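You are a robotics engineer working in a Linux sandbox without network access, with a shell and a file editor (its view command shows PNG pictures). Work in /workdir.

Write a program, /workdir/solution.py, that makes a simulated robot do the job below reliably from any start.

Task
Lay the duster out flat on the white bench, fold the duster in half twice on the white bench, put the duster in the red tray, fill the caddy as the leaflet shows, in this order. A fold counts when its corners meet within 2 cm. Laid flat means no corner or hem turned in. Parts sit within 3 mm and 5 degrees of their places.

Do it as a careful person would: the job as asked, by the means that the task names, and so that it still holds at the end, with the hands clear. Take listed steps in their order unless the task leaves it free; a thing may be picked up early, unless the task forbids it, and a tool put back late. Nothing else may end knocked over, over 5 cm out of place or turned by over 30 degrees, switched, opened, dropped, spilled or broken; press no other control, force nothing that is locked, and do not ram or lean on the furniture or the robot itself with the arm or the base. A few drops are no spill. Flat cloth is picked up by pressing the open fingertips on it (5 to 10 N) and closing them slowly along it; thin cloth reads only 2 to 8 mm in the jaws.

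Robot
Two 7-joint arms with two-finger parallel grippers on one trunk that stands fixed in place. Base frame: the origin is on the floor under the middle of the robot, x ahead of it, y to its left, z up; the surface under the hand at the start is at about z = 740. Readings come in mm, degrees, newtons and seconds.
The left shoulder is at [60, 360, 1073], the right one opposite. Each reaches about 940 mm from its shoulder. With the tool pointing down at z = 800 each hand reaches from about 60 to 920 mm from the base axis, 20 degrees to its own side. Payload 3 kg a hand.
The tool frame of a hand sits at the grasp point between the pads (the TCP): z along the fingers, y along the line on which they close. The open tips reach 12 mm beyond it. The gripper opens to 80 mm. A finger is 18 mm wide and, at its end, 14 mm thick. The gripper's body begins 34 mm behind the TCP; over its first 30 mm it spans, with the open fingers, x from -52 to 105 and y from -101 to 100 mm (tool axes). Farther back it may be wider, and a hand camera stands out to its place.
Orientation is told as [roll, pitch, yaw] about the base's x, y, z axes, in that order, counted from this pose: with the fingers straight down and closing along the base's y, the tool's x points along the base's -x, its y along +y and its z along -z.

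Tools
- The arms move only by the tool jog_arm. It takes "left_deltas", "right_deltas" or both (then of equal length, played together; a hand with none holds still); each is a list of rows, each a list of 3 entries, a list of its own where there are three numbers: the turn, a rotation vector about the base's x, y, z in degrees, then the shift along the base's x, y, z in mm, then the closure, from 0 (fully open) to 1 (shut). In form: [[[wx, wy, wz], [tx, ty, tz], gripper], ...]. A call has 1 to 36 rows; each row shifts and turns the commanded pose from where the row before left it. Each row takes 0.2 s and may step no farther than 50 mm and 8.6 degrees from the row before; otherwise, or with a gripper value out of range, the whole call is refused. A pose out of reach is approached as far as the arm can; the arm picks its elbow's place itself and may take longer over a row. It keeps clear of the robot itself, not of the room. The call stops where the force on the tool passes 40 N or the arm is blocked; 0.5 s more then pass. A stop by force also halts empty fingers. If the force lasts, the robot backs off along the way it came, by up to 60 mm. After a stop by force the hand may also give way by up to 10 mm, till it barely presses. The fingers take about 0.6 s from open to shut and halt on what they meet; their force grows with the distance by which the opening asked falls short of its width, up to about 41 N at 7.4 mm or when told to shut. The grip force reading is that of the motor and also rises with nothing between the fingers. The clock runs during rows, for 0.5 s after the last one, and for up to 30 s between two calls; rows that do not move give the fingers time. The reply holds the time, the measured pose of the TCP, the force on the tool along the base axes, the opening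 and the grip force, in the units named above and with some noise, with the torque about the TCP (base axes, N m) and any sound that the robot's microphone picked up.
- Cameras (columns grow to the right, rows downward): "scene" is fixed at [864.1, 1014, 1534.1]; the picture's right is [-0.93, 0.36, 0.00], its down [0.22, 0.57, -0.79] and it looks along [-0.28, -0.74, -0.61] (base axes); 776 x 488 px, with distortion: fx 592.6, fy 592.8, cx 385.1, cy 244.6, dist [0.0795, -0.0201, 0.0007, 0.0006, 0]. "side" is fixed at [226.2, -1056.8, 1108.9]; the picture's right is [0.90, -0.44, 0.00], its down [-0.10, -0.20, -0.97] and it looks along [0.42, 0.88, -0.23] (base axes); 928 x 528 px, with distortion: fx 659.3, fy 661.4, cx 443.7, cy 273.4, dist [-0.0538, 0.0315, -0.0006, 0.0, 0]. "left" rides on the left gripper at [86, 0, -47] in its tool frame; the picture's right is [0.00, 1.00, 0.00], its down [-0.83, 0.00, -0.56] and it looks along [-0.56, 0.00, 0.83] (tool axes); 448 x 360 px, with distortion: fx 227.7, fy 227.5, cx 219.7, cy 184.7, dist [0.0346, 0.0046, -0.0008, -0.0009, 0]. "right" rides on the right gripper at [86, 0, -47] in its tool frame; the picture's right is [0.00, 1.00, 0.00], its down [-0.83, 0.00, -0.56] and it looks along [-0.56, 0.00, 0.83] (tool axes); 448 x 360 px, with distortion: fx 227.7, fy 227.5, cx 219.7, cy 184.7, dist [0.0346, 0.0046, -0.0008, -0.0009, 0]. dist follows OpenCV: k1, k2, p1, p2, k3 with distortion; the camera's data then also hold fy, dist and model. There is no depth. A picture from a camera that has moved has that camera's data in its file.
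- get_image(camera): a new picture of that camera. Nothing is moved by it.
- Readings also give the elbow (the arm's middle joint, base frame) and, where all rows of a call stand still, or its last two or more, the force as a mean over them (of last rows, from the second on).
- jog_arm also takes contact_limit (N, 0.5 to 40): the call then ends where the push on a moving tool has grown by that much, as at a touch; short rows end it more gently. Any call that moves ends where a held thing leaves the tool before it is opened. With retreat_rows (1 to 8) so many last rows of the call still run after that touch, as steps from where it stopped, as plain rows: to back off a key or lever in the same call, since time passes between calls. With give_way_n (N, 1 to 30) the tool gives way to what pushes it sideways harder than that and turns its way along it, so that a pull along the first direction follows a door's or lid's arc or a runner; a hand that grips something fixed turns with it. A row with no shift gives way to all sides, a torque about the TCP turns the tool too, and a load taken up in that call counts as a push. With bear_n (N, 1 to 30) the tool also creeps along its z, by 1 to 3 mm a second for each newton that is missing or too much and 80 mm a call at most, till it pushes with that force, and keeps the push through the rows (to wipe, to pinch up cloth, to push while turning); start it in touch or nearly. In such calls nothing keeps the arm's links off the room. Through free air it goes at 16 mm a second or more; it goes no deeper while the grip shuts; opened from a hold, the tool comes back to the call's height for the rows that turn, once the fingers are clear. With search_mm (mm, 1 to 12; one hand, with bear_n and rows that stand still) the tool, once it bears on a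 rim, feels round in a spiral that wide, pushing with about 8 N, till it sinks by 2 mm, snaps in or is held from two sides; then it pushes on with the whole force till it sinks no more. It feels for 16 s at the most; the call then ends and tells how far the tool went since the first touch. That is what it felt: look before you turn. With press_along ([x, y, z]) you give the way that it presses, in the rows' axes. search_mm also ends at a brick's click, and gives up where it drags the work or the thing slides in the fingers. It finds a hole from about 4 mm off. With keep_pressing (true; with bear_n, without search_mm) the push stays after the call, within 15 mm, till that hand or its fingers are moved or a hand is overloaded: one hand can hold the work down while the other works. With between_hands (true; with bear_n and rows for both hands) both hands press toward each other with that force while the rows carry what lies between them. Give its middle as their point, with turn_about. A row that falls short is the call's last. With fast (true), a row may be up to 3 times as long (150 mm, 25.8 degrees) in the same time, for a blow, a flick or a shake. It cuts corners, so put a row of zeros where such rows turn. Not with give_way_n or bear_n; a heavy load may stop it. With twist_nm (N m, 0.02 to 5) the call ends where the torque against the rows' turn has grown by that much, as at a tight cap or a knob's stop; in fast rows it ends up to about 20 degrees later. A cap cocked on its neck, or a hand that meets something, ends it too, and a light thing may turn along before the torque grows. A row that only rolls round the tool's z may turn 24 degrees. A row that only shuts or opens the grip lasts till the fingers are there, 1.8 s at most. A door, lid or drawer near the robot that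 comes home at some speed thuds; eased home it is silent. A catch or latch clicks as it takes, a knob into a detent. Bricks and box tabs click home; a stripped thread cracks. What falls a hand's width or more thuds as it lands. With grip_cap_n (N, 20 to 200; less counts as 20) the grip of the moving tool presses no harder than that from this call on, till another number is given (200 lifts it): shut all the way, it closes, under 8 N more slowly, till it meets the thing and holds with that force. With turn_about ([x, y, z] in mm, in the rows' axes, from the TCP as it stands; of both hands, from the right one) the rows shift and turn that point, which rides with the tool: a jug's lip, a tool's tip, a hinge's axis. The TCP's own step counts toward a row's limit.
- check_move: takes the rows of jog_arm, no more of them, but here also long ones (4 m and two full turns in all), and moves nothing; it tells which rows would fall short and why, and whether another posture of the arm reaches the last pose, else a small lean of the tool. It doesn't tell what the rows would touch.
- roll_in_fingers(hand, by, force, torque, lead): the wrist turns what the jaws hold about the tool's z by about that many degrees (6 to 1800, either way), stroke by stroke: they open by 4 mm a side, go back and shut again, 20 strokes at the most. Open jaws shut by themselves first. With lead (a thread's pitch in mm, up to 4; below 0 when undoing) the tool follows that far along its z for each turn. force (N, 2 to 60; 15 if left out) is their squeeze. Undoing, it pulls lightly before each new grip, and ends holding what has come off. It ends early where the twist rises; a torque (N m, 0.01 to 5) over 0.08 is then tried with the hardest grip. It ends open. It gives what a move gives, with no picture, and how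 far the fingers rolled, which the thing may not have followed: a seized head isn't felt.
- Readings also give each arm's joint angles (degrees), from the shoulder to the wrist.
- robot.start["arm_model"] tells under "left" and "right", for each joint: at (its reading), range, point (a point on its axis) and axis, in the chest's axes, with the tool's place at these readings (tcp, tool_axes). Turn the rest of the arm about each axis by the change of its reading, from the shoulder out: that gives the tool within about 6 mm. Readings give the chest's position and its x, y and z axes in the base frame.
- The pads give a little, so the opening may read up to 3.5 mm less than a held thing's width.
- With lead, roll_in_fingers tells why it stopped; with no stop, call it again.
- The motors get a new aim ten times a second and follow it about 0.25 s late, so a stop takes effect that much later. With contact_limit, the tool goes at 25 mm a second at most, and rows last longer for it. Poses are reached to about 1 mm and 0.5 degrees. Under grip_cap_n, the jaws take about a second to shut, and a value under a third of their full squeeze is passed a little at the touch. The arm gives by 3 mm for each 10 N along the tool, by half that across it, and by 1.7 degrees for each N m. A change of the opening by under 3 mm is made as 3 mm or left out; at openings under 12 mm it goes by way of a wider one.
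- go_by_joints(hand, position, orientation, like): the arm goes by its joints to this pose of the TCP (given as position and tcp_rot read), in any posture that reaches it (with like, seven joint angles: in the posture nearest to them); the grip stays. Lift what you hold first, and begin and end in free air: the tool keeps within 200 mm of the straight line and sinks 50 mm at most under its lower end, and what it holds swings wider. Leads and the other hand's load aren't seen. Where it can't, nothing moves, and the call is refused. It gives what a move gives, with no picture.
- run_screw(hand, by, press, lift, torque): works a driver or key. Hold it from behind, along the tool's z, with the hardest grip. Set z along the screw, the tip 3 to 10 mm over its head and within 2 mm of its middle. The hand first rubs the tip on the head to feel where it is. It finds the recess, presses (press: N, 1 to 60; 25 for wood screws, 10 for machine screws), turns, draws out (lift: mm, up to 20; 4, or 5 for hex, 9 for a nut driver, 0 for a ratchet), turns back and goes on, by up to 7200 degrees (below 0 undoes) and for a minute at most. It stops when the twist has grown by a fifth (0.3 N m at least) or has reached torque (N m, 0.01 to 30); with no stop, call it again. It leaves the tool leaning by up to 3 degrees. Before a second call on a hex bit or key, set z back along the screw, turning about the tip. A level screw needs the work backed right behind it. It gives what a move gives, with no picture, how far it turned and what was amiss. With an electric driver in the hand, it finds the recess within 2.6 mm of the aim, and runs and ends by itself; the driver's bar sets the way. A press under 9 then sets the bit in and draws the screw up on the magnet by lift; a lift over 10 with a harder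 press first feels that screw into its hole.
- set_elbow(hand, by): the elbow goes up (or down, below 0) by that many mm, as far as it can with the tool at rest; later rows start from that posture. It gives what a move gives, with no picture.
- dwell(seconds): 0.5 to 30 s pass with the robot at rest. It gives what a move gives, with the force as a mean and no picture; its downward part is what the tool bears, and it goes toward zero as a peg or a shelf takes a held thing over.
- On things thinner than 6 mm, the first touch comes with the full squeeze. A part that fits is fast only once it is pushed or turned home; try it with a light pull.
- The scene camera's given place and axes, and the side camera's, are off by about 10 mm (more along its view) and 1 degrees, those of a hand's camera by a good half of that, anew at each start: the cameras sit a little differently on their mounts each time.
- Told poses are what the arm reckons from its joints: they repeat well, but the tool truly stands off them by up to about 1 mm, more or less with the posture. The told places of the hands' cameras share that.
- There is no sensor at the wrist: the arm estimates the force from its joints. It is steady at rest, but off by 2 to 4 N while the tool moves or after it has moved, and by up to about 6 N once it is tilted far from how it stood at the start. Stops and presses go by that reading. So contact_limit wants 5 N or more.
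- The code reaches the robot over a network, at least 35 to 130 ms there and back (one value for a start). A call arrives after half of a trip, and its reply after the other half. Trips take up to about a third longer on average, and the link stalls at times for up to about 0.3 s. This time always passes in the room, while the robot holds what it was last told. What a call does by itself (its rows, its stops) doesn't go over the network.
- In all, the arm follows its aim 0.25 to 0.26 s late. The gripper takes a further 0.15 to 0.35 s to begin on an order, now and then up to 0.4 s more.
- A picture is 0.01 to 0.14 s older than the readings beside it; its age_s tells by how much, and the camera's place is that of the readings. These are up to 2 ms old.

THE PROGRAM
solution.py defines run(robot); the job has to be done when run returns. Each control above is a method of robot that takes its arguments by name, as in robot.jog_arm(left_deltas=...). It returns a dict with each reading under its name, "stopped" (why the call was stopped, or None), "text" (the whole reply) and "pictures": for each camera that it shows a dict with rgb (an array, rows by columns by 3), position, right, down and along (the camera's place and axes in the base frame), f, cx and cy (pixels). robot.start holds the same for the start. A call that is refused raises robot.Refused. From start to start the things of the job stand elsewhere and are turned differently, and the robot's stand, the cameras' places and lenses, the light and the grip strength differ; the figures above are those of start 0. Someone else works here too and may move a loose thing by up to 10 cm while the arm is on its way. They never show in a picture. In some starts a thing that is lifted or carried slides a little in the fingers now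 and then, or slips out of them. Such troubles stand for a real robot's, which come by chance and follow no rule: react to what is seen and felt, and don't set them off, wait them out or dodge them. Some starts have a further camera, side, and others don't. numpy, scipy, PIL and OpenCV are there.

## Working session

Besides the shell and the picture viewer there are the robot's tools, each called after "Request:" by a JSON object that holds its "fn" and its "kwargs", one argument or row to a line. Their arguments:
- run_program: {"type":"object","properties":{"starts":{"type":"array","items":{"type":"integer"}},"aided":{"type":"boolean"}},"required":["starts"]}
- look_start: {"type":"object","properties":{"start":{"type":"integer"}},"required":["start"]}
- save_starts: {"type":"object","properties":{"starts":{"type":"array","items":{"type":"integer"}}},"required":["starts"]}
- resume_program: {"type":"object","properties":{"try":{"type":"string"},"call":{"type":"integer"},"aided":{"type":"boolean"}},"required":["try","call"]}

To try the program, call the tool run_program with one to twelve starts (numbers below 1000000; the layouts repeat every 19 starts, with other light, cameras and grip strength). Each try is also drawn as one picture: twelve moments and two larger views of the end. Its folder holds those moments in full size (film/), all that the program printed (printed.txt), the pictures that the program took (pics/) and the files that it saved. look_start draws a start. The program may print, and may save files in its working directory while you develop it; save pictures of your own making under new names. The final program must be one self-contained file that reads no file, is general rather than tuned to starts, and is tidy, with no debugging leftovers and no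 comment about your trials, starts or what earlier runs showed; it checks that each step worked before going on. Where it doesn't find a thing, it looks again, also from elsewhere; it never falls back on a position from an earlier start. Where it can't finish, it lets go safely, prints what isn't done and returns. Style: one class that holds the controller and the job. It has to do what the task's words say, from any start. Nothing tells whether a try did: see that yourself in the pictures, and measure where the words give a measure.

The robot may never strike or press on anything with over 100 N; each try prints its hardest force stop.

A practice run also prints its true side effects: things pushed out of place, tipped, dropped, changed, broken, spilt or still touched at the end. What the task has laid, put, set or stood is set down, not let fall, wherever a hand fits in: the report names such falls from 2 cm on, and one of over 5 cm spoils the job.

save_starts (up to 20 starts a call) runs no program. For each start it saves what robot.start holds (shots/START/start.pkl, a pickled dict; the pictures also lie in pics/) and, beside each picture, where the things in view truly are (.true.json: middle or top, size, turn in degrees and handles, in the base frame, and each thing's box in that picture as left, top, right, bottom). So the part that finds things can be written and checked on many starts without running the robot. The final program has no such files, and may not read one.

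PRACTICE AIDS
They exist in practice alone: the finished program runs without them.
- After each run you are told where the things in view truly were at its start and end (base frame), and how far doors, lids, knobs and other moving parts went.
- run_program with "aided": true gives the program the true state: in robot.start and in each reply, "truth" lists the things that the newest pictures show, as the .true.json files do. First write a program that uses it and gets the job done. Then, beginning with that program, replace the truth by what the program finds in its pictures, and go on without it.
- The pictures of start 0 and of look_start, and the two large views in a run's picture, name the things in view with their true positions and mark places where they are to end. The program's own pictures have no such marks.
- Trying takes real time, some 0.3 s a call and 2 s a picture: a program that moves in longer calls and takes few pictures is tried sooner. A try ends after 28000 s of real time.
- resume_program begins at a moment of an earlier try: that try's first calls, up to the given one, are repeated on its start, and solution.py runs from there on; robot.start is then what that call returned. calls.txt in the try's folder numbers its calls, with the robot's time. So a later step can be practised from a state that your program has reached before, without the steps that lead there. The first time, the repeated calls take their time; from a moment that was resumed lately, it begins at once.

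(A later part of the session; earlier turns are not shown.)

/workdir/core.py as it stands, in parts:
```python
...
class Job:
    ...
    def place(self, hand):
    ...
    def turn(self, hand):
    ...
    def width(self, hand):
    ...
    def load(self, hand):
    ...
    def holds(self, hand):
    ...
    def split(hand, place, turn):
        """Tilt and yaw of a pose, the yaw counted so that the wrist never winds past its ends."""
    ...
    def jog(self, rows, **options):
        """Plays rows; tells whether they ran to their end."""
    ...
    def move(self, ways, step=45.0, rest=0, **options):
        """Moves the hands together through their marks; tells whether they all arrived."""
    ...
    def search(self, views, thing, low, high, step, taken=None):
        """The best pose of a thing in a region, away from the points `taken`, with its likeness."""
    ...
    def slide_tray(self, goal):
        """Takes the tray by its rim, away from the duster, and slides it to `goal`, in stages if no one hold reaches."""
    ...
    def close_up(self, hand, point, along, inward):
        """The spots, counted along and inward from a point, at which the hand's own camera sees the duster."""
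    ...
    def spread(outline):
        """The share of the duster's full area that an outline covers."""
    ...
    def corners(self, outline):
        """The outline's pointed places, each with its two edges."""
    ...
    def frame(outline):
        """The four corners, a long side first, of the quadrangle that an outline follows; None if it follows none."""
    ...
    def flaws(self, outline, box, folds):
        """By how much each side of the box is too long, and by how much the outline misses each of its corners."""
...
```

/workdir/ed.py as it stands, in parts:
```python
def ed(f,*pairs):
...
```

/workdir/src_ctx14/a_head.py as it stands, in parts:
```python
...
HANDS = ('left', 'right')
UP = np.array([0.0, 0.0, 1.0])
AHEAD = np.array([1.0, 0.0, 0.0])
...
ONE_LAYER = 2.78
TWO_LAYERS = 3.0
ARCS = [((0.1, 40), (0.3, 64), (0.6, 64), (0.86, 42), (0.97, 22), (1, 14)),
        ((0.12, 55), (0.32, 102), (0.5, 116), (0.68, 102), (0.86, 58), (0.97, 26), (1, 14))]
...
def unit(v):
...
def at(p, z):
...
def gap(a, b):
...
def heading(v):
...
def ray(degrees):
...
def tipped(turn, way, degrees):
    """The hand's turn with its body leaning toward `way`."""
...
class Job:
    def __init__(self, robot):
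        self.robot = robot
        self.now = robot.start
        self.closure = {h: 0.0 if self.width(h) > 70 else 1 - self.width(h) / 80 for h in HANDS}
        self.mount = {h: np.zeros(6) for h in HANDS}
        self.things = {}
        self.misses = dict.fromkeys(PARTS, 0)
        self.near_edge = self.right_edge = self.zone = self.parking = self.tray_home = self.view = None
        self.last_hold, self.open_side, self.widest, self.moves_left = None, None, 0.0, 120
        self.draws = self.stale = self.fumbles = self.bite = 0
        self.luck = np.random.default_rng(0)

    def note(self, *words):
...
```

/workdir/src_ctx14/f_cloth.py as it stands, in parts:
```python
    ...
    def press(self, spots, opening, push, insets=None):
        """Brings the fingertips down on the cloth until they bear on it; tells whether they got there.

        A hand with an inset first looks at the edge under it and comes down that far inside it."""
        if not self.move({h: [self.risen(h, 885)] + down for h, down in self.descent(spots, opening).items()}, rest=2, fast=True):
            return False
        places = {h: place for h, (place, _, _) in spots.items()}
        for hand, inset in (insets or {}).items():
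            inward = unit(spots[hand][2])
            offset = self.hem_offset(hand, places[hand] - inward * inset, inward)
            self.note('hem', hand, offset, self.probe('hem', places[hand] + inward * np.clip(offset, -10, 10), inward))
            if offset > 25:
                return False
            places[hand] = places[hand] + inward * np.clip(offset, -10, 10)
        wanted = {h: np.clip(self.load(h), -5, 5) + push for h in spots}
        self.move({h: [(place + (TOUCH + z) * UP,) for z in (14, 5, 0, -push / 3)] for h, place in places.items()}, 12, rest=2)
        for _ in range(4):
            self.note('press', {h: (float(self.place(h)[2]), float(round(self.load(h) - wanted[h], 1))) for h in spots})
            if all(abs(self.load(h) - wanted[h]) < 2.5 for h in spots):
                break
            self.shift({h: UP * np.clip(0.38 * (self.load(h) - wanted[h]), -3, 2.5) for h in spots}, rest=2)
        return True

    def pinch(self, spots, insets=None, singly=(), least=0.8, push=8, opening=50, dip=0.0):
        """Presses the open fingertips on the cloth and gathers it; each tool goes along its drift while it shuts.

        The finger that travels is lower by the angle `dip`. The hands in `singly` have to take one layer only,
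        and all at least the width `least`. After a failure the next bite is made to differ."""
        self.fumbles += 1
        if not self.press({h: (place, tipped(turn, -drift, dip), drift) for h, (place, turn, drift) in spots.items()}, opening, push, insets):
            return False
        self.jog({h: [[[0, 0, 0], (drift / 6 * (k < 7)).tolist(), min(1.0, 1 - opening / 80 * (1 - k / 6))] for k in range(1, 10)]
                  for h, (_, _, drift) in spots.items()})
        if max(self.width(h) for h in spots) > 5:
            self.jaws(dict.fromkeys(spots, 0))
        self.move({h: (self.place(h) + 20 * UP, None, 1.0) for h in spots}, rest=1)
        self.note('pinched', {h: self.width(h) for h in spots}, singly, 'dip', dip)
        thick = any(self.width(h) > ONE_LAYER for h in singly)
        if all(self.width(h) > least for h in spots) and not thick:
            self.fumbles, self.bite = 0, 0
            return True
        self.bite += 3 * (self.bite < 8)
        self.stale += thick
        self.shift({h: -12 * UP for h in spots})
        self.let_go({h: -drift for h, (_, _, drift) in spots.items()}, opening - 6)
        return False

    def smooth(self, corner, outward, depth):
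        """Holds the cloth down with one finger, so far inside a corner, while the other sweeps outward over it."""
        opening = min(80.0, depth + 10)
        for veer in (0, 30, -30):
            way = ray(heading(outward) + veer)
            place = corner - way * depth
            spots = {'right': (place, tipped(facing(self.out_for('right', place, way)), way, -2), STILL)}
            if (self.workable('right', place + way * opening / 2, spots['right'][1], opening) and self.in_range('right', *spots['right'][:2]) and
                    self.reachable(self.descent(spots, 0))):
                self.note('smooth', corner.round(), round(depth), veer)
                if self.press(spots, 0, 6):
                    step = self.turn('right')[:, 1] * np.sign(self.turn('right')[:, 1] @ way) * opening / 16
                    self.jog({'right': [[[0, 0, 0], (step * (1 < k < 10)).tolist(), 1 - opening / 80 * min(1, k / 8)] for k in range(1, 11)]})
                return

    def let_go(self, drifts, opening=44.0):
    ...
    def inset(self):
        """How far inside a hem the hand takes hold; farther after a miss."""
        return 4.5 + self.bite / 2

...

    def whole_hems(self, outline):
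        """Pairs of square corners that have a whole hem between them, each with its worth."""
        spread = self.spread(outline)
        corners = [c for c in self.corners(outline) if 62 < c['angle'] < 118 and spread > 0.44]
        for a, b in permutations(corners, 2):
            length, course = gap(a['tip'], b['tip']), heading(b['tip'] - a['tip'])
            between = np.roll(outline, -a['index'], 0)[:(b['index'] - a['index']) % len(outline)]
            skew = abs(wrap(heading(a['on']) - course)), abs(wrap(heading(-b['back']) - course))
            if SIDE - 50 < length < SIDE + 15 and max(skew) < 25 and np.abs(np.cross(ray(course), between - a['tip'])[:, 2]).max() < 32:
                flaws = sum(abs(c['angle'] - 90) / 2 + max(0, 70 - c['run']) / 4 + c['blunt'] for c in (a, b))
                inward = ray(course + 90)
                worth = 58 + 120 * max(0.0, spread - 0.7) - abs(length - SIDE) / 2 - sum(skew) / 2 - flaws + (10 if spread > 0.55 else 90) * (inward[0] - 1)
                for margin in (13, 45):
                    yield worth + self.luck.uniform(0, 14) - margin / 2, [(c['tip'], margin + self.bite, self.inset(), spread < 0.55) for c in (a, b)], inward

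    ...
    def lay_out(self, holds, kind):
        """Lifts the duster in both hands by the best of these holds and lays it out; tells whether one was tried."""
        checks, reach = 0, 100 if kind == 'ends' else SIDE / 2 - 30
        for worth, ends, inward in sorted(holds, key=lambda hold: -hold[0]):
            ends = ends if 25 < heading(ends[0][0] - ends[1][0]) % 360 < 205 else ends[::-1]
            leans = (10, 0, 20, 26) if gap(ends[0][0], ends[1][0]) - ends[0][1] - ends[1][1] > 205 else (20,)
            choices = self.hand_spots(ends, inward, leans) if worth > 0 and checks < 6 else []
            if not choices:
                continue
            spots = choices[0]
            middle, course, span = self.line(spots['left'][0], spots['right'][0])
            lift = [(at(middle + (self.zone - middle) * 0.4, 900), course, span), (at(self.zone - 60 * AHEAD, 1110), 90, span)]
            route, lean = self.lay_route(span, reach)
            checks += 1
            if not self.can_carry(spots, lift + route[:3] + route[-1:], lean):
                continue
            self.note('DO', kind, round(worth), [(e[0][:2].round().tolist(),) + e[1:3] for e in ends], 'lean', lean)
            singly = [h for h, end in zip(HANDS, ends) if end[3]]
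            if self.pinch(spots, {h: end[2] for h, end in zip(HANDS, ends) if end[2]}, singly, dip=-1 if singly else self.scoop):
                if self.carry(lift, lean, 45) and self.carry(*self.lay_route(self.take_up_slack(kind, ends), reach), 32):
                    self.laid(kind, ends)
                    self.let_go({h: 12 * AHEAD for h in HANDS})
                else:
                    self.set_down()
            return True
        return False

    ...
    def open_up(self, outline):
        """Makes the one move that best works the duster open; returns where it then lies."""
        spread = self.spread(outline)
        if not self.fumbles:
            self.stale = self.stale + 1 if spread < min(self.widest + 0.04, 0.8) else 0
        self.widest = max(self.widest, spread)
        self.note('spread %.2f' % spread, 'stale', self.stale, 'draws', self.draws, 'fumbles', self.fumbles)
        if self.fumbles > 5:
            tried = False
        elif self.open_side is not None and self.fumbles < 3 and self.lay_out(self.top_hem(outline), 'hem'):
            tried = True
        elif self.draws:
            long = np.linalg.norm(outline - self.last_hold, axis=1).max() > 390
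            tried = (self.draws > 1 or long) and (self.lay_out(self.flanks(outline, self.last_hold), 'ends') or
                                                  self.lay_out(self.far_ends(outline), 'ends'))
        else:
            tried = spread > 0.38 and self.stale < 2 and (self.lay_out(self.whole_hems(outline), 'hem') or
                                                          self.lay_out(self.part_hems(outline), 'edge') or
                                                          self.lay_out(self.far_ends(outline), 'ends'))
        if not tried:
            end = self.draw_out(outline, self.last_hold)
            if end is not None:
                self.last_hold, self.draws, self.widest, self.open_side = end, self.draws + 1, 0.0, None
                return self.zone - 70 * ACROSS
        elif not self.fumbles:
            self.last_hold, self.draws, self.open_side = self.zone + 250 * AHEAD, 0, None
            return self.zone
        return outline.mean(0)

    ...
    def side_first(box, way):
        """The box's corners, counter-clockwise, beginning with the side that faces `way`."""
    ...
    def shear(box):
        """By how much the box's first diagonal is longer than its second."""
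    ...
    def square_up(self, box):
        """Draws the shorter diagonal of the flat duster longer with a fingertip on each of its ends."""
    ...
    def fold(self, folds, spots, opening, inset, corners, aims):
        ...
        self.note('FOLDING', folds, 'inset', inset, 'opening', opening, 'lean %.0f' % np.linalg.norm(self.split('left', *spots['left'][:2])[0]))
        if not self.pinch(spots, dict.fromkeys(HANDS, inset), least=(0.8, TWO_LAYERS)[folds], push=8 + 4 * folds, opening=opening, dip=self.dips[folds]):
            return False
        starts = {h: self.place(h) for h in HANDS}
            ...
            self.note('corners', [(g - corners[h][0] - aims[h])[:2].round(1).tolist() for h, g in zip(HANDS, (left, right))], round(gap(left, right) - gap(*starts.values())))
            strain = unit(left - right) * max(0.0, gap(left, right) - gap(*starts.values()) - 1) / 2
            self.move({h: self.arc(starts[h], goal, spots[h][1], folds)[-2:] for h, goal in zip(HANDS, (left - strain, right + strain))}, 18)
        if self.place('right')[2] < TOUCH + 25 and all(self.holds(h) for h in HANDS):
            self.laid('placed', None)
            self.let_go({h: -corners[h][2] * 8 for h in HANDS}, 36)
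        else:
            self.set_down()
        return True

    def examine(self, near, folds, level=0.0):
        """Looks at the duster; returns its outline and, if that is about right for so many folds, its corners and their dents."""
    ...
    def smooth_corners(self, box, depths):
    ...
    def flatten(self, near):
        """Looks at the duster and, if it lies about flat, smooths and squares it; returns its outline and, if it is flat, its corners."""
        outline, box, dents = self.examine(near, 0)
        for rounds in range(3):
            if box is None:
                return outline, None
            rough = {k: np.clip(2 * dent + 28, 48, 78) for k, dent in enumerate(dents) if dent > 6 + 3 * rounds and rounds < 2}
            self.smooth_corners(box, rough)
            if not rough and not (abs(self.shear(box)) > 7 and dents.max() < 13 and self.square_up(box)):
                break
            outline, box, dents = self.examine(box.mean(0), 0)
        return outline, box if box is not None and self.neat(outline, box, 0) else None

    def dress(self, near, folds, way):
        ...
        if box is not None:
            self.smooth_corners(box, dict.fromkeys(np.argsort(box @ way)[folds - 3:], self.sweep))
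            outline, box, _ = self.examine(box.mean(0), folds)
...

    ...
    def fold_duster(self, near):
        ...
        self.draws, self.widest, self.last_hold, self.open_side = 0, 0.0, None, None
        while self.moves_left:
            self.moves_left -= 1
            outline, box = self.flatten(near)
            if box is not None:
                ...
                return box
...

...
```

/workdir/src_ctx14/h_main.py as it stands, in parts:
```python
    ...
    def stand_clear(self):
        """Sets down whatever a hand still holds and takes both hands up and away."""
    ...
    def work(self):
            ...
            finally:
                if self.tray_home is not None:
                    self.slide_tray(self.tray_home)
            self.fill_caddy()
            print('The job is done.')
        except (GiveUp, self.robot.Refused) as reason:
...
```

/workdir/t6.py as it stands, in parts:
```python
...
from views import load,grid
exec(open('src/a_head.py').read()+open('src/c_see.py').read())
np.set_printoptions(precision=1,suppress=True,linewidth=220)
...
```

```bash
cd /workdir && grep -h -A9 "smooth" runs/049_start131/log.txt | cut -c1-220 | sed -n 1,70p; echo; for d in runs/049_start*; do grep -h STOP $d/log.txt | sed 's/.*STOP//' | cut -c1-40; done | sort | uniq -c | sort -rn | head
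```

```text
[ 88 139.5| 491] smooth [ 629. -479.    0.] 48 0
[ 90 143.8| 499] press {'right': (754.3, -2.8)}
[ 91 145.0| 502] press {'right': (754.2, 0.1)}
[ 94 151.8| 524] TRUE [[627, -474, 743], [296, -461, 741], [316, -126, 741], [620, -147, 757]] top 758.0 open 0.95
[ 94 151.8| 524] sheet [[294, -463], [629, -477], [628, -149], [315, -127]] folds 0 [  3.  -5. -19.   4.] [4.9 7.5 5.1 2.6] shear -12 creases 0
[ 94 151.8| 524] square_up -12
[ 97 158.8| 534] STOP stopped in row 5 (right hand): the force on the tool passed its limit at 40 N (the reading [ 317. -441.  755.] [-0.1, 1.4, 4.4]
[ 97 158.8| 534] press {'left': (754.7, -5.8), 'right': (754.8, -2.4)}
[ 98 160.0| 537] press {'left': (754.4, -2.7), 'right': (754.8, -2.1)}
[ 99 161.2| 543] press {'left': (754.3, -0.6), 'right': (754.9, -4.2)}
--
[128 204.6| 686] smooth [ 305. -130.    0.] 66 0
[130 209.0| 693] STOP stopped in row 6 (right hand): the force on the tool passed its limit at 40 N (the reading [ 352. -176.  755.] [0.5, 1.0, 1.3]
[130 209.0| 693] press {'right': (754.6, -5.9)}
[131 210.4| 698] STOP stopped in row 3 (right hand): the force on the tool passed its limit at 40 N (the reading [ 353. -176.  756.] [0.8, 1.8, 1.5]
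[131 210.4| 698] press {'right': (755.9, -5.7)}
[132 211.7| 702] STOP stopped in row 3 (right hand): the force on the tool passed its limit at 40 N (the reading [ 353. -175.  754.] [-1.1, 0.9, 4.1]
[132 211.7| 702] press {'right': (754.5, -3.1)}
[133 212.9| 706] press {'right': (754.6, -4.5)}
[134 214.2| 710] STOP stopped in row 3 (right hand): the force on the tool passed its limit at 40 N (the reading [ 354. -175.  755.] [0.3, 1.4, 1.8]
[136 217.0| 723] smooth [ 302. -459.    0.] 66 0
[138 223.2| 734] STOP stopped in row 6 (right hand): the force on the tool passed its limit at 40 N (the reading [ 350. -413.  755.] [0.5, 3.2, 5.0]
[138 223.2| 734] press {'right': (754.7, -2.6)}
[139 224.6| 738] press {'right': (754.6, -4.2)}
[140 225.8| 743] press {'right': (754.1, 15.3)}
[141 227.5| 750] press {'right': (756.6, -7.1)}
[143 231.6| 767] right joints [-105.0, -45.0, 119.0, 163.0, 100.0, 38.0, -34.0]
[145 236.8| 778] right unwound [-7.0, -30.0, -6.0, 147.0, -3.0, 63.0, -101.0]
[147 238.9| 785] TRUE [[293, -464, 745], [297, -466, 741], [302, -127, 741], [294, -133, 741]] top 757.0 open 0.5
[147 238.9| 785] sheet [[300, -133], [298, -463], [463, -468], [459, -129]] folds 1 [-3. -0.  5. -5.] [4.3 4.6 4.3 5.2] shear 3 creases 0
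--
[178 276.3| 913] smooth [572. -76.   0.] 66 0
[180 282.0| 922] press {'right': (754.5, 1.4)}
[182 289.9| 942] smooth [ 628. -230.    0.] 66 0
[184 295.2| 954] press {'right': (754.7, -0.3)}
[187 301.2| 978] TRUE [[279, -212, 748], [276, -216, 741], [572, -76, 741], [576, -75, 741]] top 752.0 open 0.5
[187 301.2| 978] sheet [[571, -74], [277, -216], [349, -365], [639, -223]] folds 1 [ -7.  -0. -11.  -1.] [3.8 3.4 2.1 3.6] shear 3 creases 0
[187 301.2| 978] VERDICT 1 0.0 True true 5 fumbles 1 [[279, -212, 748], [276, -216, 741], [572, -76, 741], [576, -75, 741]]
[191 306.0| 988] slanted slant1 left 180
[195 311.8|1000] slanted slant1 right 180
[196 311.8|1001] NOREACH left hand would fall short: row 8, 9, 10, 11 (row 8: the arm would meet the other arm; short by 45.0 mm and 5.0 degrees; another posture of the arm reaches the last pose)
[197 311.8|1001] FOLDING 1 inset 11.0 opening 50 lean 6
[199 316.1|1011] hem left -4.0 eff [[10.8, 7.6], [9.9, 11.6]]
--
[361 543.7|1835] smooth [ 329. -149.    0.] 52 0
[363 548.3|1843] STOP stopped in row 6 (right hand): the force on the tool passed its limit at 40 N (the reading [ 367. -184.  754.] [-1.5, 1.9, 3.5]
[363 548.3|1843] press {'right': (754.0, -2.7)}
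[364 549.5|1847] press {'right': (753.9, 5.3)}
[365 550.7|1850] press {'right': (754.9, -5.4)}
[366 551.8|1852] press {'right': (754.1, -2.9)}
[367 553.2|1856] STOP stopped in row 3 (right hand): the force on the tool passed its limit at 40 N (the reading [ 368. -184.  754.] [-2.8, 2.5, 5.1]
[369 555.9|1862] smooth [ 663. -467.    0.] 57 0
[371 561.0|1870] press {'right': (754.2, -2.6)}
[372 562.1|1874] press {'right': (754.1, 0.0)}
[374 565.6|1885] smooth [ 662. -136.    0.] 48 0
[376 570.8|1895] press {'right': (754.1, -2.9)}
[377 572.0|1899] press {'right': (754.1, 0.2)}
[380 579.7|1918] TRUE [[663, -138, 742], [668, -469, 741], [346, -480, 741], [333, -152, 751]] top 751.0 open 0.97
[380 579.7|1918] sheet [[327, -149], [340, -478], [666, -470], [661, -138]] folds 0 [-4. -7. -1.  1.] [4.4 4.2 5.4 4.5] shear 0 creases 0
[381 579.7|1919] FOLDING 0 inset 11.5 opening 36 lean 10
[383 582.9|1927] hem left -1.5 eff [[12.8, 12.3]]
[384 582.9|1931] hem right 0.0 eff [[-12.4, 12.9]]
[385 584.8|1938] press {'left': (754.1, -5.2), 'right': (755.7, 1.0)}
[386 586.0|1943] press {'left': (754.0, -1.9), 'right': (755.7, 0.8)}
--
[400 604.0|2029] smooth [ 339. -476.    0.] 66 0
[402 608.3|2036] press {'right': (754.7, -1.0)}
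[403 608.9|2039] STOP stopped in row 1 (right hand): the force on the tool passed its limit at 40 N (the reading [ 385. -430.  756.] [1.4, 1.9, 2.1]
[404 608.9|2039] smooth [ 330. -151.    0.] 66 0
[406 614.1|2048] STOP stopped in row 6 (right hand): the force on the tool passed its limit at 40 N (the reading [ 380. -196.  756.] [1.3, 1.4, -0.6]

    117  stopped in row 3 (right hand): the forc
     61  stopped in row 6 (right hand): the forc
     25  stopped in row 2 (right hand): the forc
     24  stopped in row 1 (right hand): the forc
     12  stopped in row 7 (left hand): the force
     11  stopped in row 5 (right hand): the forc
     11  stopped in row 2 (right hand): the held
     10  stopped in row 6 (left hand): the force
      7  stopped in row 4 (right hand): the forc
      4  stopped in row 9 (right hand): the forc
```

```bash
cd /workdir && cat > k9.py <<'E'
import re,glob,sys,collections
import numpy as np
R=[]
for d in sorted(glob.glob('runs/04[89]_start*')):
    L=open(d+'/log.txt').read().split('\n'); kind=None
    for i,l in enumerate(L):
        m=re.search(r'\] (smooth|slew|draw_out|FOLDING|DO|square_up|draw_in) (.*)',l)
        if m:
            kind=m.group(1); 
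            if kind=='smooth':
                n=[float(x) for x in re.findall(r'-?\d+\.?\d*',m.group(2))]
                j=i+1; st=0; pr=0
                while j<len(L) and re.search(r'\] (STOP|press)',L[j]): st+='STOP' in L[j]; pr+='press' in L[j]; j+=1
                R.append((n[0],n[1],st,pr))
            else:
                j=i+1; st=0
                while j<len(L) and re.search(r'\] (STOP|press|hem)',L[j]): st+='STOP' in L[j]; j+=1
                R.append((kind,0,st,0))
S=np.array([r for r in R if not isinstance(r[0],str)])
for x0,x1 in ((250,330),(330,380),(380,450),(450,550),(550,800)):
    for y0,y1 in ((-700,-380),(-380,-220),(-220,100)):
        s=S[(S[:,0]>=x0)&(S[:,0]<x1)&(S[:,1]>=y0)&(S[:,1]<y1)]
        if len(s): print(x0,x1,y0,y1,len(s),'stopfrac %.2f'%(s[:,2]>0).mean(),'presses %.1f'%s[:,3].mean())
c=collections.defaultdict(list)
for r in R:
    if isinstance(r[0],str): c[r[0]].append(r[2]>0)
print({k:(len(v),round(np.mean(v),2)) for k,v in c.items()})
E
python3 k9.py; grep -h "STOP" runs/049_start131/log.txt | head -3 | cut -c1-300; grep -il "hardest" runs/049_start131/* | head; grep -h -i "hardest" runs/049_start*/*.txt | head -12
```

```text
250 330 -700 -380 13 stopfrac 0.62 presses 2.7
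250 330 -380 -220 1 stopfrac 1.00 presses 2.0
250 330 -220 100 25 stopfrac 0.88 presses 2.8
330 380 -700 -380 25 stopfrac 0.40 presses 1.8
330 380 -380 -220 4 stopfrac 1.00 presses 2.0
330 380 -220 100 51 stopfrac 0.39 presses 2.4
380 450 -700 -380 20 stopfrac 0.25 presses 2.1
380 450 -380 -220 28 stopfrac 0.18 presses 2.2
380 450 -220 100 45 stopfrac 0.02 presses 1.6
450 550 -700 -380 2 stopfrac 0.50 presses 3.0
450 550 -380 -220 2 stopfrac 0.00 presses 2.5
450 550 -220 100 1 stopfrac 0.00 presses 2.0
550 800 -700 -380 27 stopfrac 0.00 presses 1.5
550 800 -380 -220 36 stopfrac 0.00 presses 1.4
550 800 -220 100 82 stopfrac 0.00 presses 1.4
{'draw_out': (179, np.float64(0.08)), 'DO': (538, np.float64(0.13)), 'square_up': (35, np.float64(0.37)), 'FOLDING': (139, np.float64(0.06)), 'slew': (42, np.float64(0.45)), 'draw_in': (7, np.float64(0.0))}
[ 49  73.8| 254] STOP stopped in row 6 (right hand): the force on the tool passed its limit at 40 N (the reading [ 401. -302.  755.] [-1.3, 1.7, 1.2]
[ 50  75.0| 258] STOP stopped in row 3 (right hand): the force on the tool passed its limit at 40 N (the reading [ 401. -302.  755.] [-0.3, 3.4, 3.9]
[ 51  76.7| 264] STOP stopped in row 3 (right hand): the force on the tool passed its limit at 40 N (the reading [ 401. -301.  755.] [0.2, 2.5, 2.7]grep: runs/049_start131/film: Is a directory
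grep: runs/049_start131/pics: Is a directory
```

```bash
cd /workdir && cat k4.py; python3 k4.py 2>&1 | tail -50
```

```text
import re,glob,numpy as np
for r in ('048','049'):
  for d in sorted(glob.glob('runs/%s_*'%r)):
    L=open(d+'/log.txt').read().split('\n'); last=None
    for i,l in enumerate(L):
        if '] TRUE' in l: last=np.array(eval(re.search(r'TRUE (\[\[.*\]\])',l)[1]),float)
        if 'FOLDING 1' in l:
            k=np.argsort(-last[:,0])[:2]; k=k[np.argsort(last[k,2])]; w=None; eff=''; after=None; st=''; pr=''
            for m in L[i+1:i+22]:
                if 'hem left' in m: eff=re.search(r'eff (.*)',m)[1]
                if '] press' in m and w is None: pr=re.findall(r'\((\d+\.\d)',m)
                if '] pinched' in m and w is None: w=re.findall(r': ([\d.]+)',m)+re.findall(r'dip (\S+)',m)
                if 'STAGE pinched' in m: st=(np.array(eval(re.search(r'(\[\[.*?\]\])',m[20:])[1]))[k]-last[k]).astype(int).tolist()
                if '] TRUE' in m: after=np.array(eval(re.search(r'TRUE (\[\[.*\]\])',m)[1]),float); break
            if w and after is not None:
                print(d[14:],l[5:10],w,pr,'low->high',(last[k[1]]-last[k[0]]).astype(int).tolist(),'z',int(last[k[0],2]),'|',st or 'moved %s'%(after[k]-last[k]).astype(int).tolist(),eff)
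102 508.8 ['2.5', '5.7'] ['755.7', '756.0'] low->high [1, 2, 1] z 741 | moved [[4, -4, 3], [-24, -4, 1]] 
103 878.5 ['2.5', '4.6'] ['755.5', '754.2'] low->high [2, 3, 12] z 741 | moved [[5, -7, 0], [-16, -2, -9]] 
103 901.5 ['3.5', '3.9'] ['755.4', '754.6'] low->high [-19, 8, 3] z 741 | [[-42, 2, 12], [-23, -20, 29]] 
103 1277. ['2.0', '10.8'] ['755.5', '754.2'] low->high [13, -14, 1] z 741 | moved [[8, -8, 0], [4, -4, 1]] 
103 1302. ['2.9', '11.8'] ['755.2', '754.5'] low->high [9, -10, 2] z 741 | moved [[-5, -3, 5], [-11, 3, -2]] 
103 1324. ['2.8', '3.1'] ['755.4', '754.2'] low->high [-3, 4, 5] z 741 | moved [[-30, 0, 14], [-52, -9, 22]] 
105 1350. ['3.6', '3.6'] ['754.8', '754.1'] low->high [9, -10, 2] z 741 | [[-32, -2, 14], [-41, -1, 14]] 
106 621.9 ['8.7', '4.7'] ['755.5', '753.8'] low->high [-7, 3, 0] z 741 | [[-43, -1, 10], [-29, -6, 33]] 
106 1125. ['2.2', '2.8'] ['754.4', '755.6'] low->high [-5, 16, 7] z 741 | moved [[2, -22, 8], [-24, -12, -7]] 
106 1354. ['1.9', '2.2'] ['755.3', '755.6'] low->high [-2, -4, 2] z 741 | moved [[7, -12, 15], [5, -2, 7]] 
106 1376. ['3.1', '2.5'] ['755.2', '755.6'] low->high [4, -6, 6] z 750 | moved [[8, 0, -3], [6, 4, -9]] 
106 1400. ['2.5', '2.8'] ['755.1', '755.4'] low->high [-2, 2, 0] z 747 | moved [[-25, 3, -3], [-5, -1, -6]] 
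106 1422. ['2.8', '1.9'] ['755.1', '755.3'] low->high [-18, 2, 3] z 741 | moved [[-9, -14, 2], [5, 1, -3]] 
110 374.8 ['2.5', '3.4'] ['754.9', '756.3'] low->high [7, -9, 1] z 741 | moved [[4, -5, 0], [-25, -3, 1]] 
110 879.0 ['3.4', '12.9'] ['755.2', '756.1'] low->high [10, -13, 5] z 741 | [[-29, -11, 29], [-38, -11, 22]] 
112 996.0 ['2.4', '2.4'] ['755.1', '755.2'] low->high [4, 335, 8] z 741 | moved [[-5, 0, 0], [-16, -6, 0]] 
112 1019. ['2.4', '2.4'] ['755.0', '755.3'] low->high [-5, 6, 16] z 741 | moved [[-18, 0, 0], [-13, -2, 0]] 
112 1043. ['2.4', '2.4'] ['755.8', '756.9'] low->high [0, 4, 16] z 741 | moved [[-15, 7, 0], [-13, 7, 1]] 
112 1067. ['2.8', '2.1'] ['755.2', '755.2'] low->high [-3, -327, 10] z 748 | moved [[-4, 7, 3], [-3, 14, 0]] 
113 1319. ['2.6', '3.1'] ['754.9', '753.5'] low->high [-3, 10, 0] z 751 | moved [[-2, -4, 4], [2, -3, 7]] 
113 1342. ['2.6', '3.3'] ['755.0', '753.9'] low->high [1, 11, 3] z 755 | moved [[-11, 5, -9], [0, 0, -9]] 
113 1363. ['2.6', '3.3'] ['754.9', '753.8'] low->high [12, 6, 3] z 746 | moved [[-9, -3, 3], [-12, 1, -7]] 
113 1384. ['3.3', '3.3'] ['755.1', '754.0'] low->high [-9, -10, 7] z 742 | [[-36, -3, 15], [-26, -10, 9]] 
95 332.6 ['2.7', '4.4'] ['754.8', '756.1'] low->high [-1, 2, 5] z 742 | moved [[3, -5, 0], [-2, -3, 4]] 
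95 353.8 ['3.8', '4.6'] ['755.0', '756.1'] low->high [-6, 4, 9] z 742 | [[-41, -7, 12], [-36, -5, 10]] 
97 378.9 ['2.4', '10.4'] ['755.5', '754.3'] low->high [4, -8, 4] z 741 | moved [[9, -5, 0], [-20, -6, -1]] 
97 755.2 ['2.4', '1.8'] ['754.9', '756.4'] low->high [-2, 14, 3] z 746 | moved [[-9, -32, -4], [4, -17, -8]] 
97 1023. ['12.0', '7.2'] ['755.4', '754.6'] low->high [-7, 1, 1] z 741 | [[-41, -4, 23], [-27, -7, 17]] 
98 788.5 ['4.7', '13.3'] ['755.5', '756.2'] low->high [-6, 2, 14] z 741 | [[-38, -2, 13], [-31, -13, 21]] 
114 825.6 ['4.0', '2.3', '3.0'] ['754.7', '754.2'] low->high [-1, -2, 2] z 741 | moved [[-10, -13, 0], [-8, -2, 7]] [[16.6, 21.4], [18.5, 22.5]]
114 1014. ['4.0', '6.6', '3.0'] ['754.3', '755.6'] low->high [-1, -14, 17] z 743 | [[-43, -22, 10], [-35, -23, 15]] [[6.6, 16.7], [19.4, 22.6]]
115 608.5 ['2.5', '4.7', '3.0'] ['754.2', '754.5'] low->high [0, -1, 14] z 741 | moved [[-12, -16, 0], [-4, 1, 4]] [[13.8, 10.6], [14.8, 10.7]]
115 649.5 ['3.2', '6.5', '3.0'] ['754.1', '754.7'] low->high [15, 16, 7] z 741 | [[-19, -1, 12], [-33, -6, 37]] [[-0.4, -5.1], [14.4, 11.1]]
115 955.9 ['4.7', '3.2', '3.0'] ['754.1', '754.8'] low->high [-8, -2, 9] z 744 | [[-41, -8, 9], [-31, -18, 22]] [[12.7, 8.8], [14.3, 16.9]]
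117 781.9 ['2.1', '0.0', '5.0'] ['756.0', '757.6'] low->high [1, -1, 12] z 741 | moved [[-8, -3, 8], [-7, -16, 13]] [[17.7, 12.2], [18.8, 11.2]]
117 828.4 ['3.3', '1.9', '5.0'] ['756.0', '755.7'] low->high [3, -7, 14] z 744 | moved [[-18, -5, 6], [-9, -7, 4]] [[9.8, 15.0], [17.0, 12.6]]
119 379.6 ['4.6', '2.6', '5.0'] ['756.2', '755.6'] low->high [2, -3, 2] z 743 | moved [[-9, -5, -2], [-9, -2, -4]] [[17.1, 22.2], [20.2, 20.4]]
119 425.3 ['13.2', '2.4', '3.0'] ['754.6', '754.1'] low->high [-8, 2, 0] z 741 | moved [[-20, -2, 0], [-27, -11, 0]] [[17.3, 15.4], [14.9, 23.2]]
119 475.9 ['2.6', '2.9', '5.0'] ['756.2', '755.6'] low->high [-42, -6, 0] z 741 | moved [[8, 3, 0], [34, 0, 0]] [[9.7, -16.8], [12.9, 25.5]]
122 382.1 ['2.4', '2.7', '3.0'] ['755.4', '756.0'] low->high [2, -15, 1] z 745 | moved [[-1, -18, -2], [9, -14, -5]] [[-1.9, 20.6], [13.2, 19.5]]
122 551.0 ['2.4', '3.7', '3.0'] ['755.0', '754.4'] low->high [0, -8, 3] z 747 | moved [[-21, -7, 1], [-7, -8, 9]] [[3.5, 16.7], [11.5, 17.1]]
126 509.4 ['2.9', '4.6', '3.0'] ['754.3', '754.6'] low->high [7, -2, 2] z 741 | moved [[2, 3, 0], [7, 11, -1]] []
126 683.2 ['3.8', '1.9', '3.0'] ['754.3', '754.7'] low->high [-3, -3, 4] z 741 | moved [[-10, -18, 0], [0, -13, 19]] [[13.1, 12.7], [15.7, 16.1]]
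126 725.3 ['12.5', '6.0', '3.0'] ['754.2', '754.4'] low->high [1, 14, 7] z 741 | [[-33, -8, 21], [-36, -4, 23]] [[-4.5, 14.1], [9.1, 17.3]]
131 260.4 ['2.2', '2.2', '5.0'] ['755.1', '757.2'] low->high [0, -1, 2] z 741 | moved [[-6, -10, 0], [-7, -21, 0]] [[15.8, 11.8], [16.7, 12.2]]
131 311.8 ['2.6', '0.0', '5.0'] ['755.1', '757.1'] low->high [-4, -1, 0] z 741 | moved [[-15, -18, 2], [-9, -7, 0]] [[10.8, 7.6], [9.9, 11.6]]
131 642.9 ['2.9', '2.9', '5.0'] ['755.2', '757.7'] low->high [-6, 9, 5] z 746 | moved [[-8, -4, 5], [-13, -7, -2]] [[6.4, 12.2], [16.4, 8.1]]
131 1161. ['2.9', '1.9', '5.0'] ['755.1', '757.2'] low->high [1, -3, 11] z 741 | moved [[1, -7, 1], [-3, -6, -1]] [[13.3, 17.7], [16.5, 17.7]]
131 1348. ['5.4', '6.7', '3.0'] ['753.7', '756.0'] low->high [-1, 3, 1] z 749 | [[-19, -33, 25], [-23, -29, 21]] [[9.4, 9.7], [12.5, 10.5]]
132 287.6 ['5.6', '0.0', '5.0'] ['756.2', '756.4'] low->high [0, -5, 7] z 741 | moved [[-16, -2, 0], [-14, 1, -2]] [[13.3, 13.9], [18.3, 14.2]]
```

```bash
cd /workdir && cat k6.py; python3 k6.py 049 1 2>&1 | tail -30; python3 k6.py 049 0 | tail -30
```

```text
import re,glob,numpy as np,sys
R=sys.argv[1]; F=sys.argv[2]
def arr(s): return np.array(eval(s),float)
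rows=[]
for d in sorted(glob.glob('runs/%s_*'%R)):
    L=open(d+'/log.txt').read().split('\n'); last=None
    for i,l in enumerate(L):
        if '] TRUE' in l: last=arr(re.search(r'TRUE (\[\[.*\]\])',l)[1])
        if 'FOLDING '+F in l:
            S={}; tr=[]; eff=[]; dip=''
            for m in L[i+1:i+70]:
                if 'FOLDING' in m or '] DO' in m or 'slew' in m or 'draw_out' in m: break
                if '] hem' in m: eff.append(re.search(r'eff (.*)',m)[1])
                if '] pinched' in m: dip=m.split()[-1]
                x=re.search(r'STAGE (\w+) (\[\[.*?\]\]) (\[\[.*?\]\]) (\[.*\])',m)
                if x: S[x[1]]=[arr(x[k]) for k in (2,3,4)]
                if '] TRUE' in m: tr.append(arr(re.search(r'TRUE (\[\[.*\]\])',m)[1]))
            if 'placed' not in S or len(tr)<2: continue
            far=np.argsort(-last[:,0])[:2]; near=np.argsort(last[:,0])[:2]
            far=far[np.argsort(-last[far,1])]; near=near[np.argsort(-last[near,1])]
            c,H,w=S['placed']; s='%s %4s d%s'%(d[14:],l[5:9],dip[0])
            for h in (0,1) if F=='0' else (0,):
                f,n=far[h],near[h]; I=lambda v:'%3d,%3d'%tuple(np.round(v[:2]))
                if F=='0': s+=' || in %4.1f w%.1f drag %s aim %s held %s rel %s z%2d end %s z%2d'%(eval(eff[h])[0][1],w[h],I(c[n]-last[n]),I(H[h]-c[n]),I(c[f]-H[h]),I(tr[0][f]-tr[0][n]),tr[0][f,2]-741,I(tr[1][f]-tr[1][n]),tr[1][f,2]-741)
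                else: s+=' %s w%s drag %s aim %s held %s rel %s end %s'%(eff[0],w,I((c[near]-last[near]).mean(0)),I(H[0]-c[near].mean(0)),[I(c[k]-H[0]) for k in far],[I(tr[0][k]-tr[0][near].mean(0)) for k in np.r_[far,near[0]]],[I(tr[1][k]-tr[1][near].mean(0)) for k in np.r_[far,near[0]]])
            print(s.replace("'",''))
114 1014 d3 [[6.6, 16.7], [19.4, 22.6]] w[4.  6.3] drag   2,  0 aim  40, 12 held [  0, 14,   0, -3] rel [ 12, 26,   0, 14,   2, 10] end [  2, 24,   0, 17,   2, 10]
115 649. d3 [[-0.4, -5.1], [14.4, 11.1]] w[3.2 6.5] drag   2,  2 aim  32,-10 held [ -5, 10,   5, -1] rel [ -8, -3,  22,-16,   3,  1] end [ -8, -2,   4,  0,   2,  2]
126 725. d3 [[-4.5, 14.1], [9.1, 17.3]] w[12.7  4.8] drag   4, -2 aim  31, -9 held [  3, 12,   9, -8] rel [  0, -2,  24,-13,  -4,  1] end [ -5, -2,  11, -4,  -4,  0]
131 1348 d3 [[9.4, 9.7], [12.5, 10.5]] w[5.1 6.7] drag   3,  2 aim  31,  2 held [  1,  0,   4, -7] rel [  6, -1,  -4, -4,   4,  5] end [ -1,  6,  -7, -2,   4,  6]
114 318. d2 || in  6.1 w2.6 drag   7,  1 aim  29,-17 held   3, 10 rel  19, -4 z22 end  19, -4 z22 || in  7.3 w2.0 drag   6,  1 aim  25, 18 held  -2, -2 rel   1, 10 z 2 end   1, 10 z 2
114 734. d2 || in  5.2 w2.6 drag   4,  2 aim  29,-15 held  -1,  8 rel   1, -3 z 8 end   1, -3 z 8 || in  4.5 w2.0 drag   2,  1 aim  23, 21 held  -1, -6 rel  -1,  8 z 3 end  -1,  8 z 3
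114 936. d2 || in 11.9 w2.6 drag  -5,  0 aim  36,-14 held   4, 10 rel  17, -8 z21 end   9, -7 z20 || in  5.2 w2.3 drag   8,  2 aim  20, 18 held  -1,-15 rel  -2,  3 z14 end  -5,  5 z 7
114 1203 d0 || in  5.2 w2.3 drag   5,  0 aim  22,-20 held  -1,  0 rel  -2,-15 z11 end  -3,-12 z 7 || in  6.1 w2.0 drag   0,  3 aim  24, 18 held   4,  7 rel  13, 21 z18 end   5, 12 z15
115 235. d2 || in 11.8 w2.5 drag  12,  1 aim  31,-13 held  -1, -6 rel  40,-15 z25 end  -1,-19 z 0 || in  7.2 w2.5 drag  11,  2 aim  29, 20 held  -3, -4 rel  29, 21 z32 end  -4, 12 z 0
115 432. d0 || in 16.5 w2.5 drag   5, -2 aim  33,-20 held   4, 11 rel -16,-12 z 9 end -23,-10 z 4 || in  5.0 w2.9 drag   8, -4 aim  28, 15 held   0, -3 rel   2,  5 z15 end  -7, -2 z 7
115 540. d2 || in  7.4 w2.2 drag   4,  3 aim  35,-16 held   3,  8 rel   7, -6 z23 end  -2, -2 z12 || in  7.4 w2.5 drag   4,  3 aim  27, 17 held  -1,  5 rel   0, 14 z 6 end  -2, 10 z 3
115 882. d2 || in  5.8 w2.2 drag  13,  7 aim  25,-18 held   4,  0 rel  11,-19 z14 end   1, -9 z12 || in  6.6 w2.9 drag   7,  8 aim  32, 14 held   3,-17 rel   7, -3 z12 end   5, -3 z 7
117 711. d0 || in 19.4 w2.4 drag   7, 12 aim  33,-19 held  16,  4 rel  13, -8 z29 end  -2, -1 z13 || in 14.4 w2.3 drag   6,  8 aim  31, 16 held   3,-13 rel   9,  3 z18 end   0,  2 z11
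117 1183 d2 || in  9.1 w1.6 drag   1, -1 aim  30,-21 held   1, -5 rel  20,-15 z 4 end  19,-10 z 4 || in 13.3 w2.4 drag   4,  0 aim  35, 18 held   0,-16 rel   3, -1 z11 end   3,  0 z 6
119 309. d2 || in  6.9 w2.4 drag   3, -2 aim  31,-12 held   0, 11 rel   6, -1 z 7 end   2,  1 z 3 || in -8.9 w2.4 drag  -3,  1 aim  32, 18 held   1,-10 rel  10,  3 z 3 end   0,  0 z 2
122 317. d0 || in 10.4 w1.4 drag   4,  0 aim  28,-18 held   1,  5 rel  17, -5 z 6 end  15, -1 z 5 || in 15.5 w2.4 drag   5,  0 aim  27, 14 held   3,-15 rel   3,  6 z15 end   0,  6 z 7
122 471. d2 || in  4.0 w1.7 drag  11,-16 aim  19,-20 held   0, 14 rel   8, -1 z15 end   7, -1 z 8 || in 20.3 w2.4 drag   0,-14 aim  38, 16 held   2, -8 rel  12,  5 z18 end   5,  6 z12
122 636. d0 || in  5.3 w1.7 drag   9, -5 aim  26,-17 held   0,  2 rel  12, -9 z 2 end  13,-10 z 2 || in 16.6 w3.1 drag  17,-10 aim  26, 14 held   0, -1 rel -10, 16 z 1 end -19,  9 z 0
123 753. d2 || in  7.5 w2.3 drag   1,  0 aim  30,-15 held   1, 10 rel  50, -1 z15 end  60, -3 z13 || in  9.1 w1.8 drag   5, -2 aim  32, 17 held  -2, -3 rel   5, 17 z 2 end   4, 13 z 2
126 428. d2 || in  4.9 w1.9 drag  10, -3 aim  29,-14 held  -1,  1 rel   9,-11 z 3 end   6, -2 z 2 || in 13.7 w2.4 drag   3, -1 aim  27, 22 held  -1, -5 rel   1,  8 z 4 end  -1,  6 z 3
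126 599. d2 || in 12.0 w2.6 drag   4, -4 aim  30,-15 held   3, 13 rel   7, -6 z19 end   2, -4 z 4 || in 13.7 w1.9 drag   7, -4 aim  25, 20 held  -1,  0 rel   3, 13 z 6 end   3, 10 z 6
126 1130 d0 || in 10.2 w1.7 drag   7,  1 aim  25,-18 held   1,  2 rel  12,-10 z 4 end  12,-10 z 4 || in 17.7 w2.6 drag   7,  1 aim  28, 15 held   0,-13 rel  -6,  3 z 0 end  -6,  3 z 0
126 1237 d2 || in  6.5 w1.9 drag  10,  5 aim  29,-13 held  -1,  8 rel  -1,  0 z 2 end  -1,  1 z 2 || in 19.4 w3.1 drag   3,  6 aim  28, 18 held   0, -4 rel  -9, 13 z 2 end -13, 12 z 0
131 173. d0 || in  6.3 w2.6 drag  -7,  2 aim  36,-15 held   1, 13 rel  -3, -6 z 3 end  -8, -6 z 0 || in  8.4 w2.6 drag  10,  4 aim  26, 12 held   5,-11 rel   0,  3 z11 end  -4,  2 z 4
131 579. d2 || in 12.3 w1.9 drag   2,  1 aim  33,-12 held   1, 10 rel  11, -6 z13 end   9,  3 z 7 || in 12.9 w2.2 drag  -2,  0 aim  26, 17 held  23,  4 rel  17, 12 z22 end  16, 13 z22
131 1080 d2 || in  6.0 w2.6 drag  10,  4 aim  28,-13 held   5,  4 rel  10, -9 z14 end   3,  0 z11 || in 11.9 w2.6 drag   5,  5 aim  29, 12 held   2,-11 rel  -1,  5 z11 end  -6,  6 z 5
131 1269 d0 || in 12.5 w2.6 drag   3, -1 aim  31,-14 held   4, 12 rel  15, -2 z19 end  -1, -2 z10 || in 15.3 w2.6 drag   1,  1 aim  28, 16 held   0,  6 rel   2, 16 z 4 end   0,  8 z 3
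132 220. d0 || in  5.4 w2.4 drag  14,  1 aim  31,-10 held   0, 15 rel   5, -1 z12 end   4, -2 z 6 || in 14.3 w2.1 drag   6,  0 aim  26, 18 held   1,-14 rel  13,  0 z 7 end  13,  1 z 5
132 778. d0 || in  1.9 w2.4 drag   7,  0 aim  27,-19 held   3,  3 rel  41,-20 z18 end  44,-20 z17 || in 12.0 w2.2 drag   5, -1 aim  31, 18 held  -2,-13 rel  35, 11 z33 end  54,  3 z 5
```

```bash
cd /workdir && cat ed.py && cat > p1.py <<'E'
from ed import ed
ed('a_head.py', "TWO_LAYERS = 3.0\n", "TIME_FOR_DUSTER = 2000.0\n",
   "self.last_hold, self.open_side, self.widest, self.moves_left = None, None, 0.0, 120", "self.last_hold, self.open_side, self.widest = None, None, 0.0")
ed('f_cloth.py',
"""            if all(abs(self.load(h) - wanted[h]) < 2.5 for h in spots):
""", """            if all(abs(self.load(h) - wanted[h]) < 2.5 for h in spots) or (self.now['stopped'] and not opening):
""",
"""    def pinch(self, spots, insets=None, singly=(), least=0.8, push=8, opening=50, dip=0.0):
        \"\"\"Presses the open fingertips on the cloth and gathers it; each tool goes along its drift while it shuts.

        The finger that travels is lower by the angle `dip`. The hands in `singly` have to take one layer only,
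        and all at least the width `least`. After a failure the next bite is made to differ.\"\"\"
        self.fumbles += 1
        if not self.press({h: (place, tipped(turn, -drift, dip), drift) for h, (place, turn, drift) in spots.items()}, opening, push, insets):
            return False
""", """    def layer_left(self, hand, inward, inset):
        \"\"\"Whether a layer still lies on the bench where the hand has just gathered an edge up.\"\"\"
        edge = self.place(hand) - inward - unit(inward) * inset
        along, depth = self.close_up(hand, edge, -at(unit(self.turn(hand)[:, 0]), 0), unit(inward)).T
        self.note('layer_left', np.sum((abs(along - 2) < 8) & (abs(depth - 9) < 6)), 'of 713')
        return np.sum((abs(along - 2) < 8) & (abs(depth - 9) < 6)) > 500

    def pinch(self, spots, insets=None, singly=(), wholly=(), push=8, opening=50, dip=0.0):
        \"\"\"Presses the open fingertips on the cloth and gathers it; each tool goes along its drift while it shuts.

        The finger that travels is lower by the angle `dip`. The hands in `singly` have to take one layer only,
        those in `wholly` all layers, for which they dip more. After a failure the next bite is made to differ.\"\"\"
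        self.fumbles += 1
        dipped = {h: (place, tipped(turn, -drift, dip + 2.5 * (h in wholly)), drift) for h, (place, turn, drift) in spots.items()}
        if not self.press(dipped, opening, push, insets):
            return False
""",
"""        if all(self.width(h) > least for h in spots) and not thick:
""", """        if all(self.holds(h) for h in spots) and not thick and not any(self.fumbles < 3 and self.layer_left(h, spots[h][2], insets[h]) for h in wholly):
""",
"""                    self.jog({'right': [[[0, 0, 0], (step * (1 < k < 10)).tolist(), 1 - opening / 80 * min(1, k / 8)] for k in range(1, 11)]})
""", """                    end = self.place('right') + 8 * step + UP
                    if not self.jog({'right': [[[0, 0, 0], (step * (1 < k < 10)).tolist(), 1 - opening / 80 * min(1, k / 8)] for k in range(1, 11)]}):
                        self.move({'right': (end,)}, opening / 6, rest=1)
""",
"return 4.5 + self.bite / 2", "return 5.2 + self.bite / 2",
"""    def whole_hems(self, outline):
""", """    def near_hem(self, outline):
        \"\"\"The near hem of a duster that lies open but for a corner; laid from there, it is turned over.\"\"\"
        box = self.frame(outline)
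        if box is not None and self.spread(outline) > 0.9:
            box = self.side_first(box, -AHEAD)
            sides, dents = self.flaws(outline, box, 0)
            if np.abs(sides).max() < 26 and 12 < dents[:2].max() < 36:
                ends = [(corner, 13 + self.bite + 1.7 * dent * (dent > 9), self.inset(), False) for corner, dent in zip(box[:2], dents)]
                yield self.luck.uniform(55, 100), ends, ray(heading(box[1] - box[0]) + 90)

    def whole_hems(self, outline):
""",
"(self.lay_out(self.whole_hems(outline), 'hem') or", "(self.lay_out([*self.whole_hems(outline), *self.near_hem(outline)], 'hem') or",
"dip=-1 if singly else self.scoop", "dip=-1 if singly else 2",
"least=(0.8, TWO_LAYERS)[folds], push=8 + 4 * folds, opening=opening, dip=self.dips[folds]):", "wholly=HANDS[:folds], push=8 + 4 * folds, opening=opening, dip=2 - folds):",
"""            strain = unit(left - right) * max(0.0, gap(left, right) - gap(*starts.values()) - 1) / 2
""", """            strain = unit(left - right) * (gap(left, right) - gap(*starts.values())) / 2
""",
"""            self.let_go({h: -corners[h][2] * 8 for h in HANDS}, 36)
""", """            self.let_go({h: -corners[h][2] * 8 for h in HANDS}, 36)
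            self.move({h: [(self.place(h) + 30 * UP,), (self.place(h) + 80 * UP + 30 * AHEAD, spots[h][1])] for h in HANDS})
""",
"""            self.smooth_corners(box, rough)
            if not rough and not (abs(self.shear(box)) > 7 and dents.max() < 13 and self.square_up(box)):
                break
            outline, box, dents = self.examine(box.mean(0), 0)
""", """            if rounds and dents.max() > max(13, worst - 2):
                break
            worst = dents.max()
            self.smooth_corners(box, rough)
            if not rough and not (abs(self.shear(box)) > 7 and worst < 13 and self.square_up(box)):
                break
            outline, box, dents = self.examine(box.mean(0), 0)
""",
"""        outline, box, dents = self.examine(near, 0)
        for rounds in range(3):
""", """        outline, box, dents = self.examine(near, 0)
        worst = math.inf
        for rounds in range(3):
""",
"if rounds and dents.max() > max(13, worst - 2):", "if dents.max() > max(13, worst - 2):",
"[folds - 3:], self.sweep))", "[folds - 3:], 66))",
"""        while self.moves_left:
            self.moves_left -= 1
""", """        while self.now['time'] < TIME_FOR_DUSTER:
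""")
ed('h_main.py',
"""                if self.tray_home is not None:
                    self.slide_tray(self.tray_home)
""", """                if self.tray_home is not None:
                    self.stand_clear()
                    self.slide_tray(self.tray_home)
""")
E
cp -r src src_ctx15a; python3 p1.py; grep -n "near_hem\|wholly\|worst" src/f_cloth.py
```

```text
def ed(f,*pairs):
    f='/workdir/src/'+f if not f.startswith('/') else f
    s=open(f).read()
    for a,b in zip(pairs[::2],pairs[1::2]):
        assert s.count(a)==1,(s.count(a),a)
        s=s.replace(a,b)
    open(f,'w').write(s)
57:    def pinch(self, spots, insets=None, singly=(), wholly=(), push=8, opening=50, dip=0.0):
61:        those in `wholly` all layers, for which they dip more. After a failure the next bite is made to differ."""
63:        dipped = {h: (place, tipped(turn, -drift, dip + 2.5 * (h in wholly)), drift) for h, (place, turn, drift) in spots.items()}
73:        if all(self.holds(h) for h in spots) and not thick and not any(self.fumbles < 3 and self.layer_left(h, spots[h][2], insets[h]) for h in wholly):
190:    def near_hem(self, outline):
318:            tried = spread > 0.38 and self.stale < 2 and (self.lay_out([*self.whole_hems(outline), *self.near_hem(outline)], 'hem') or
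386:        if not self.pinch(spots, dict.fromkeys(HANDS, inset), wholly=HANDS[:folds], push=8 + 4 * folds, opening=opening, dip=2 - folds):
428:        worst = math.inf
433:            if dents.max() > max(13, worst - 2):
435:            worst = dents.max()
437:            if not rough and not (abs(self.shear(box)) > 7 and worst < 13 and self.square_up(box)):
```

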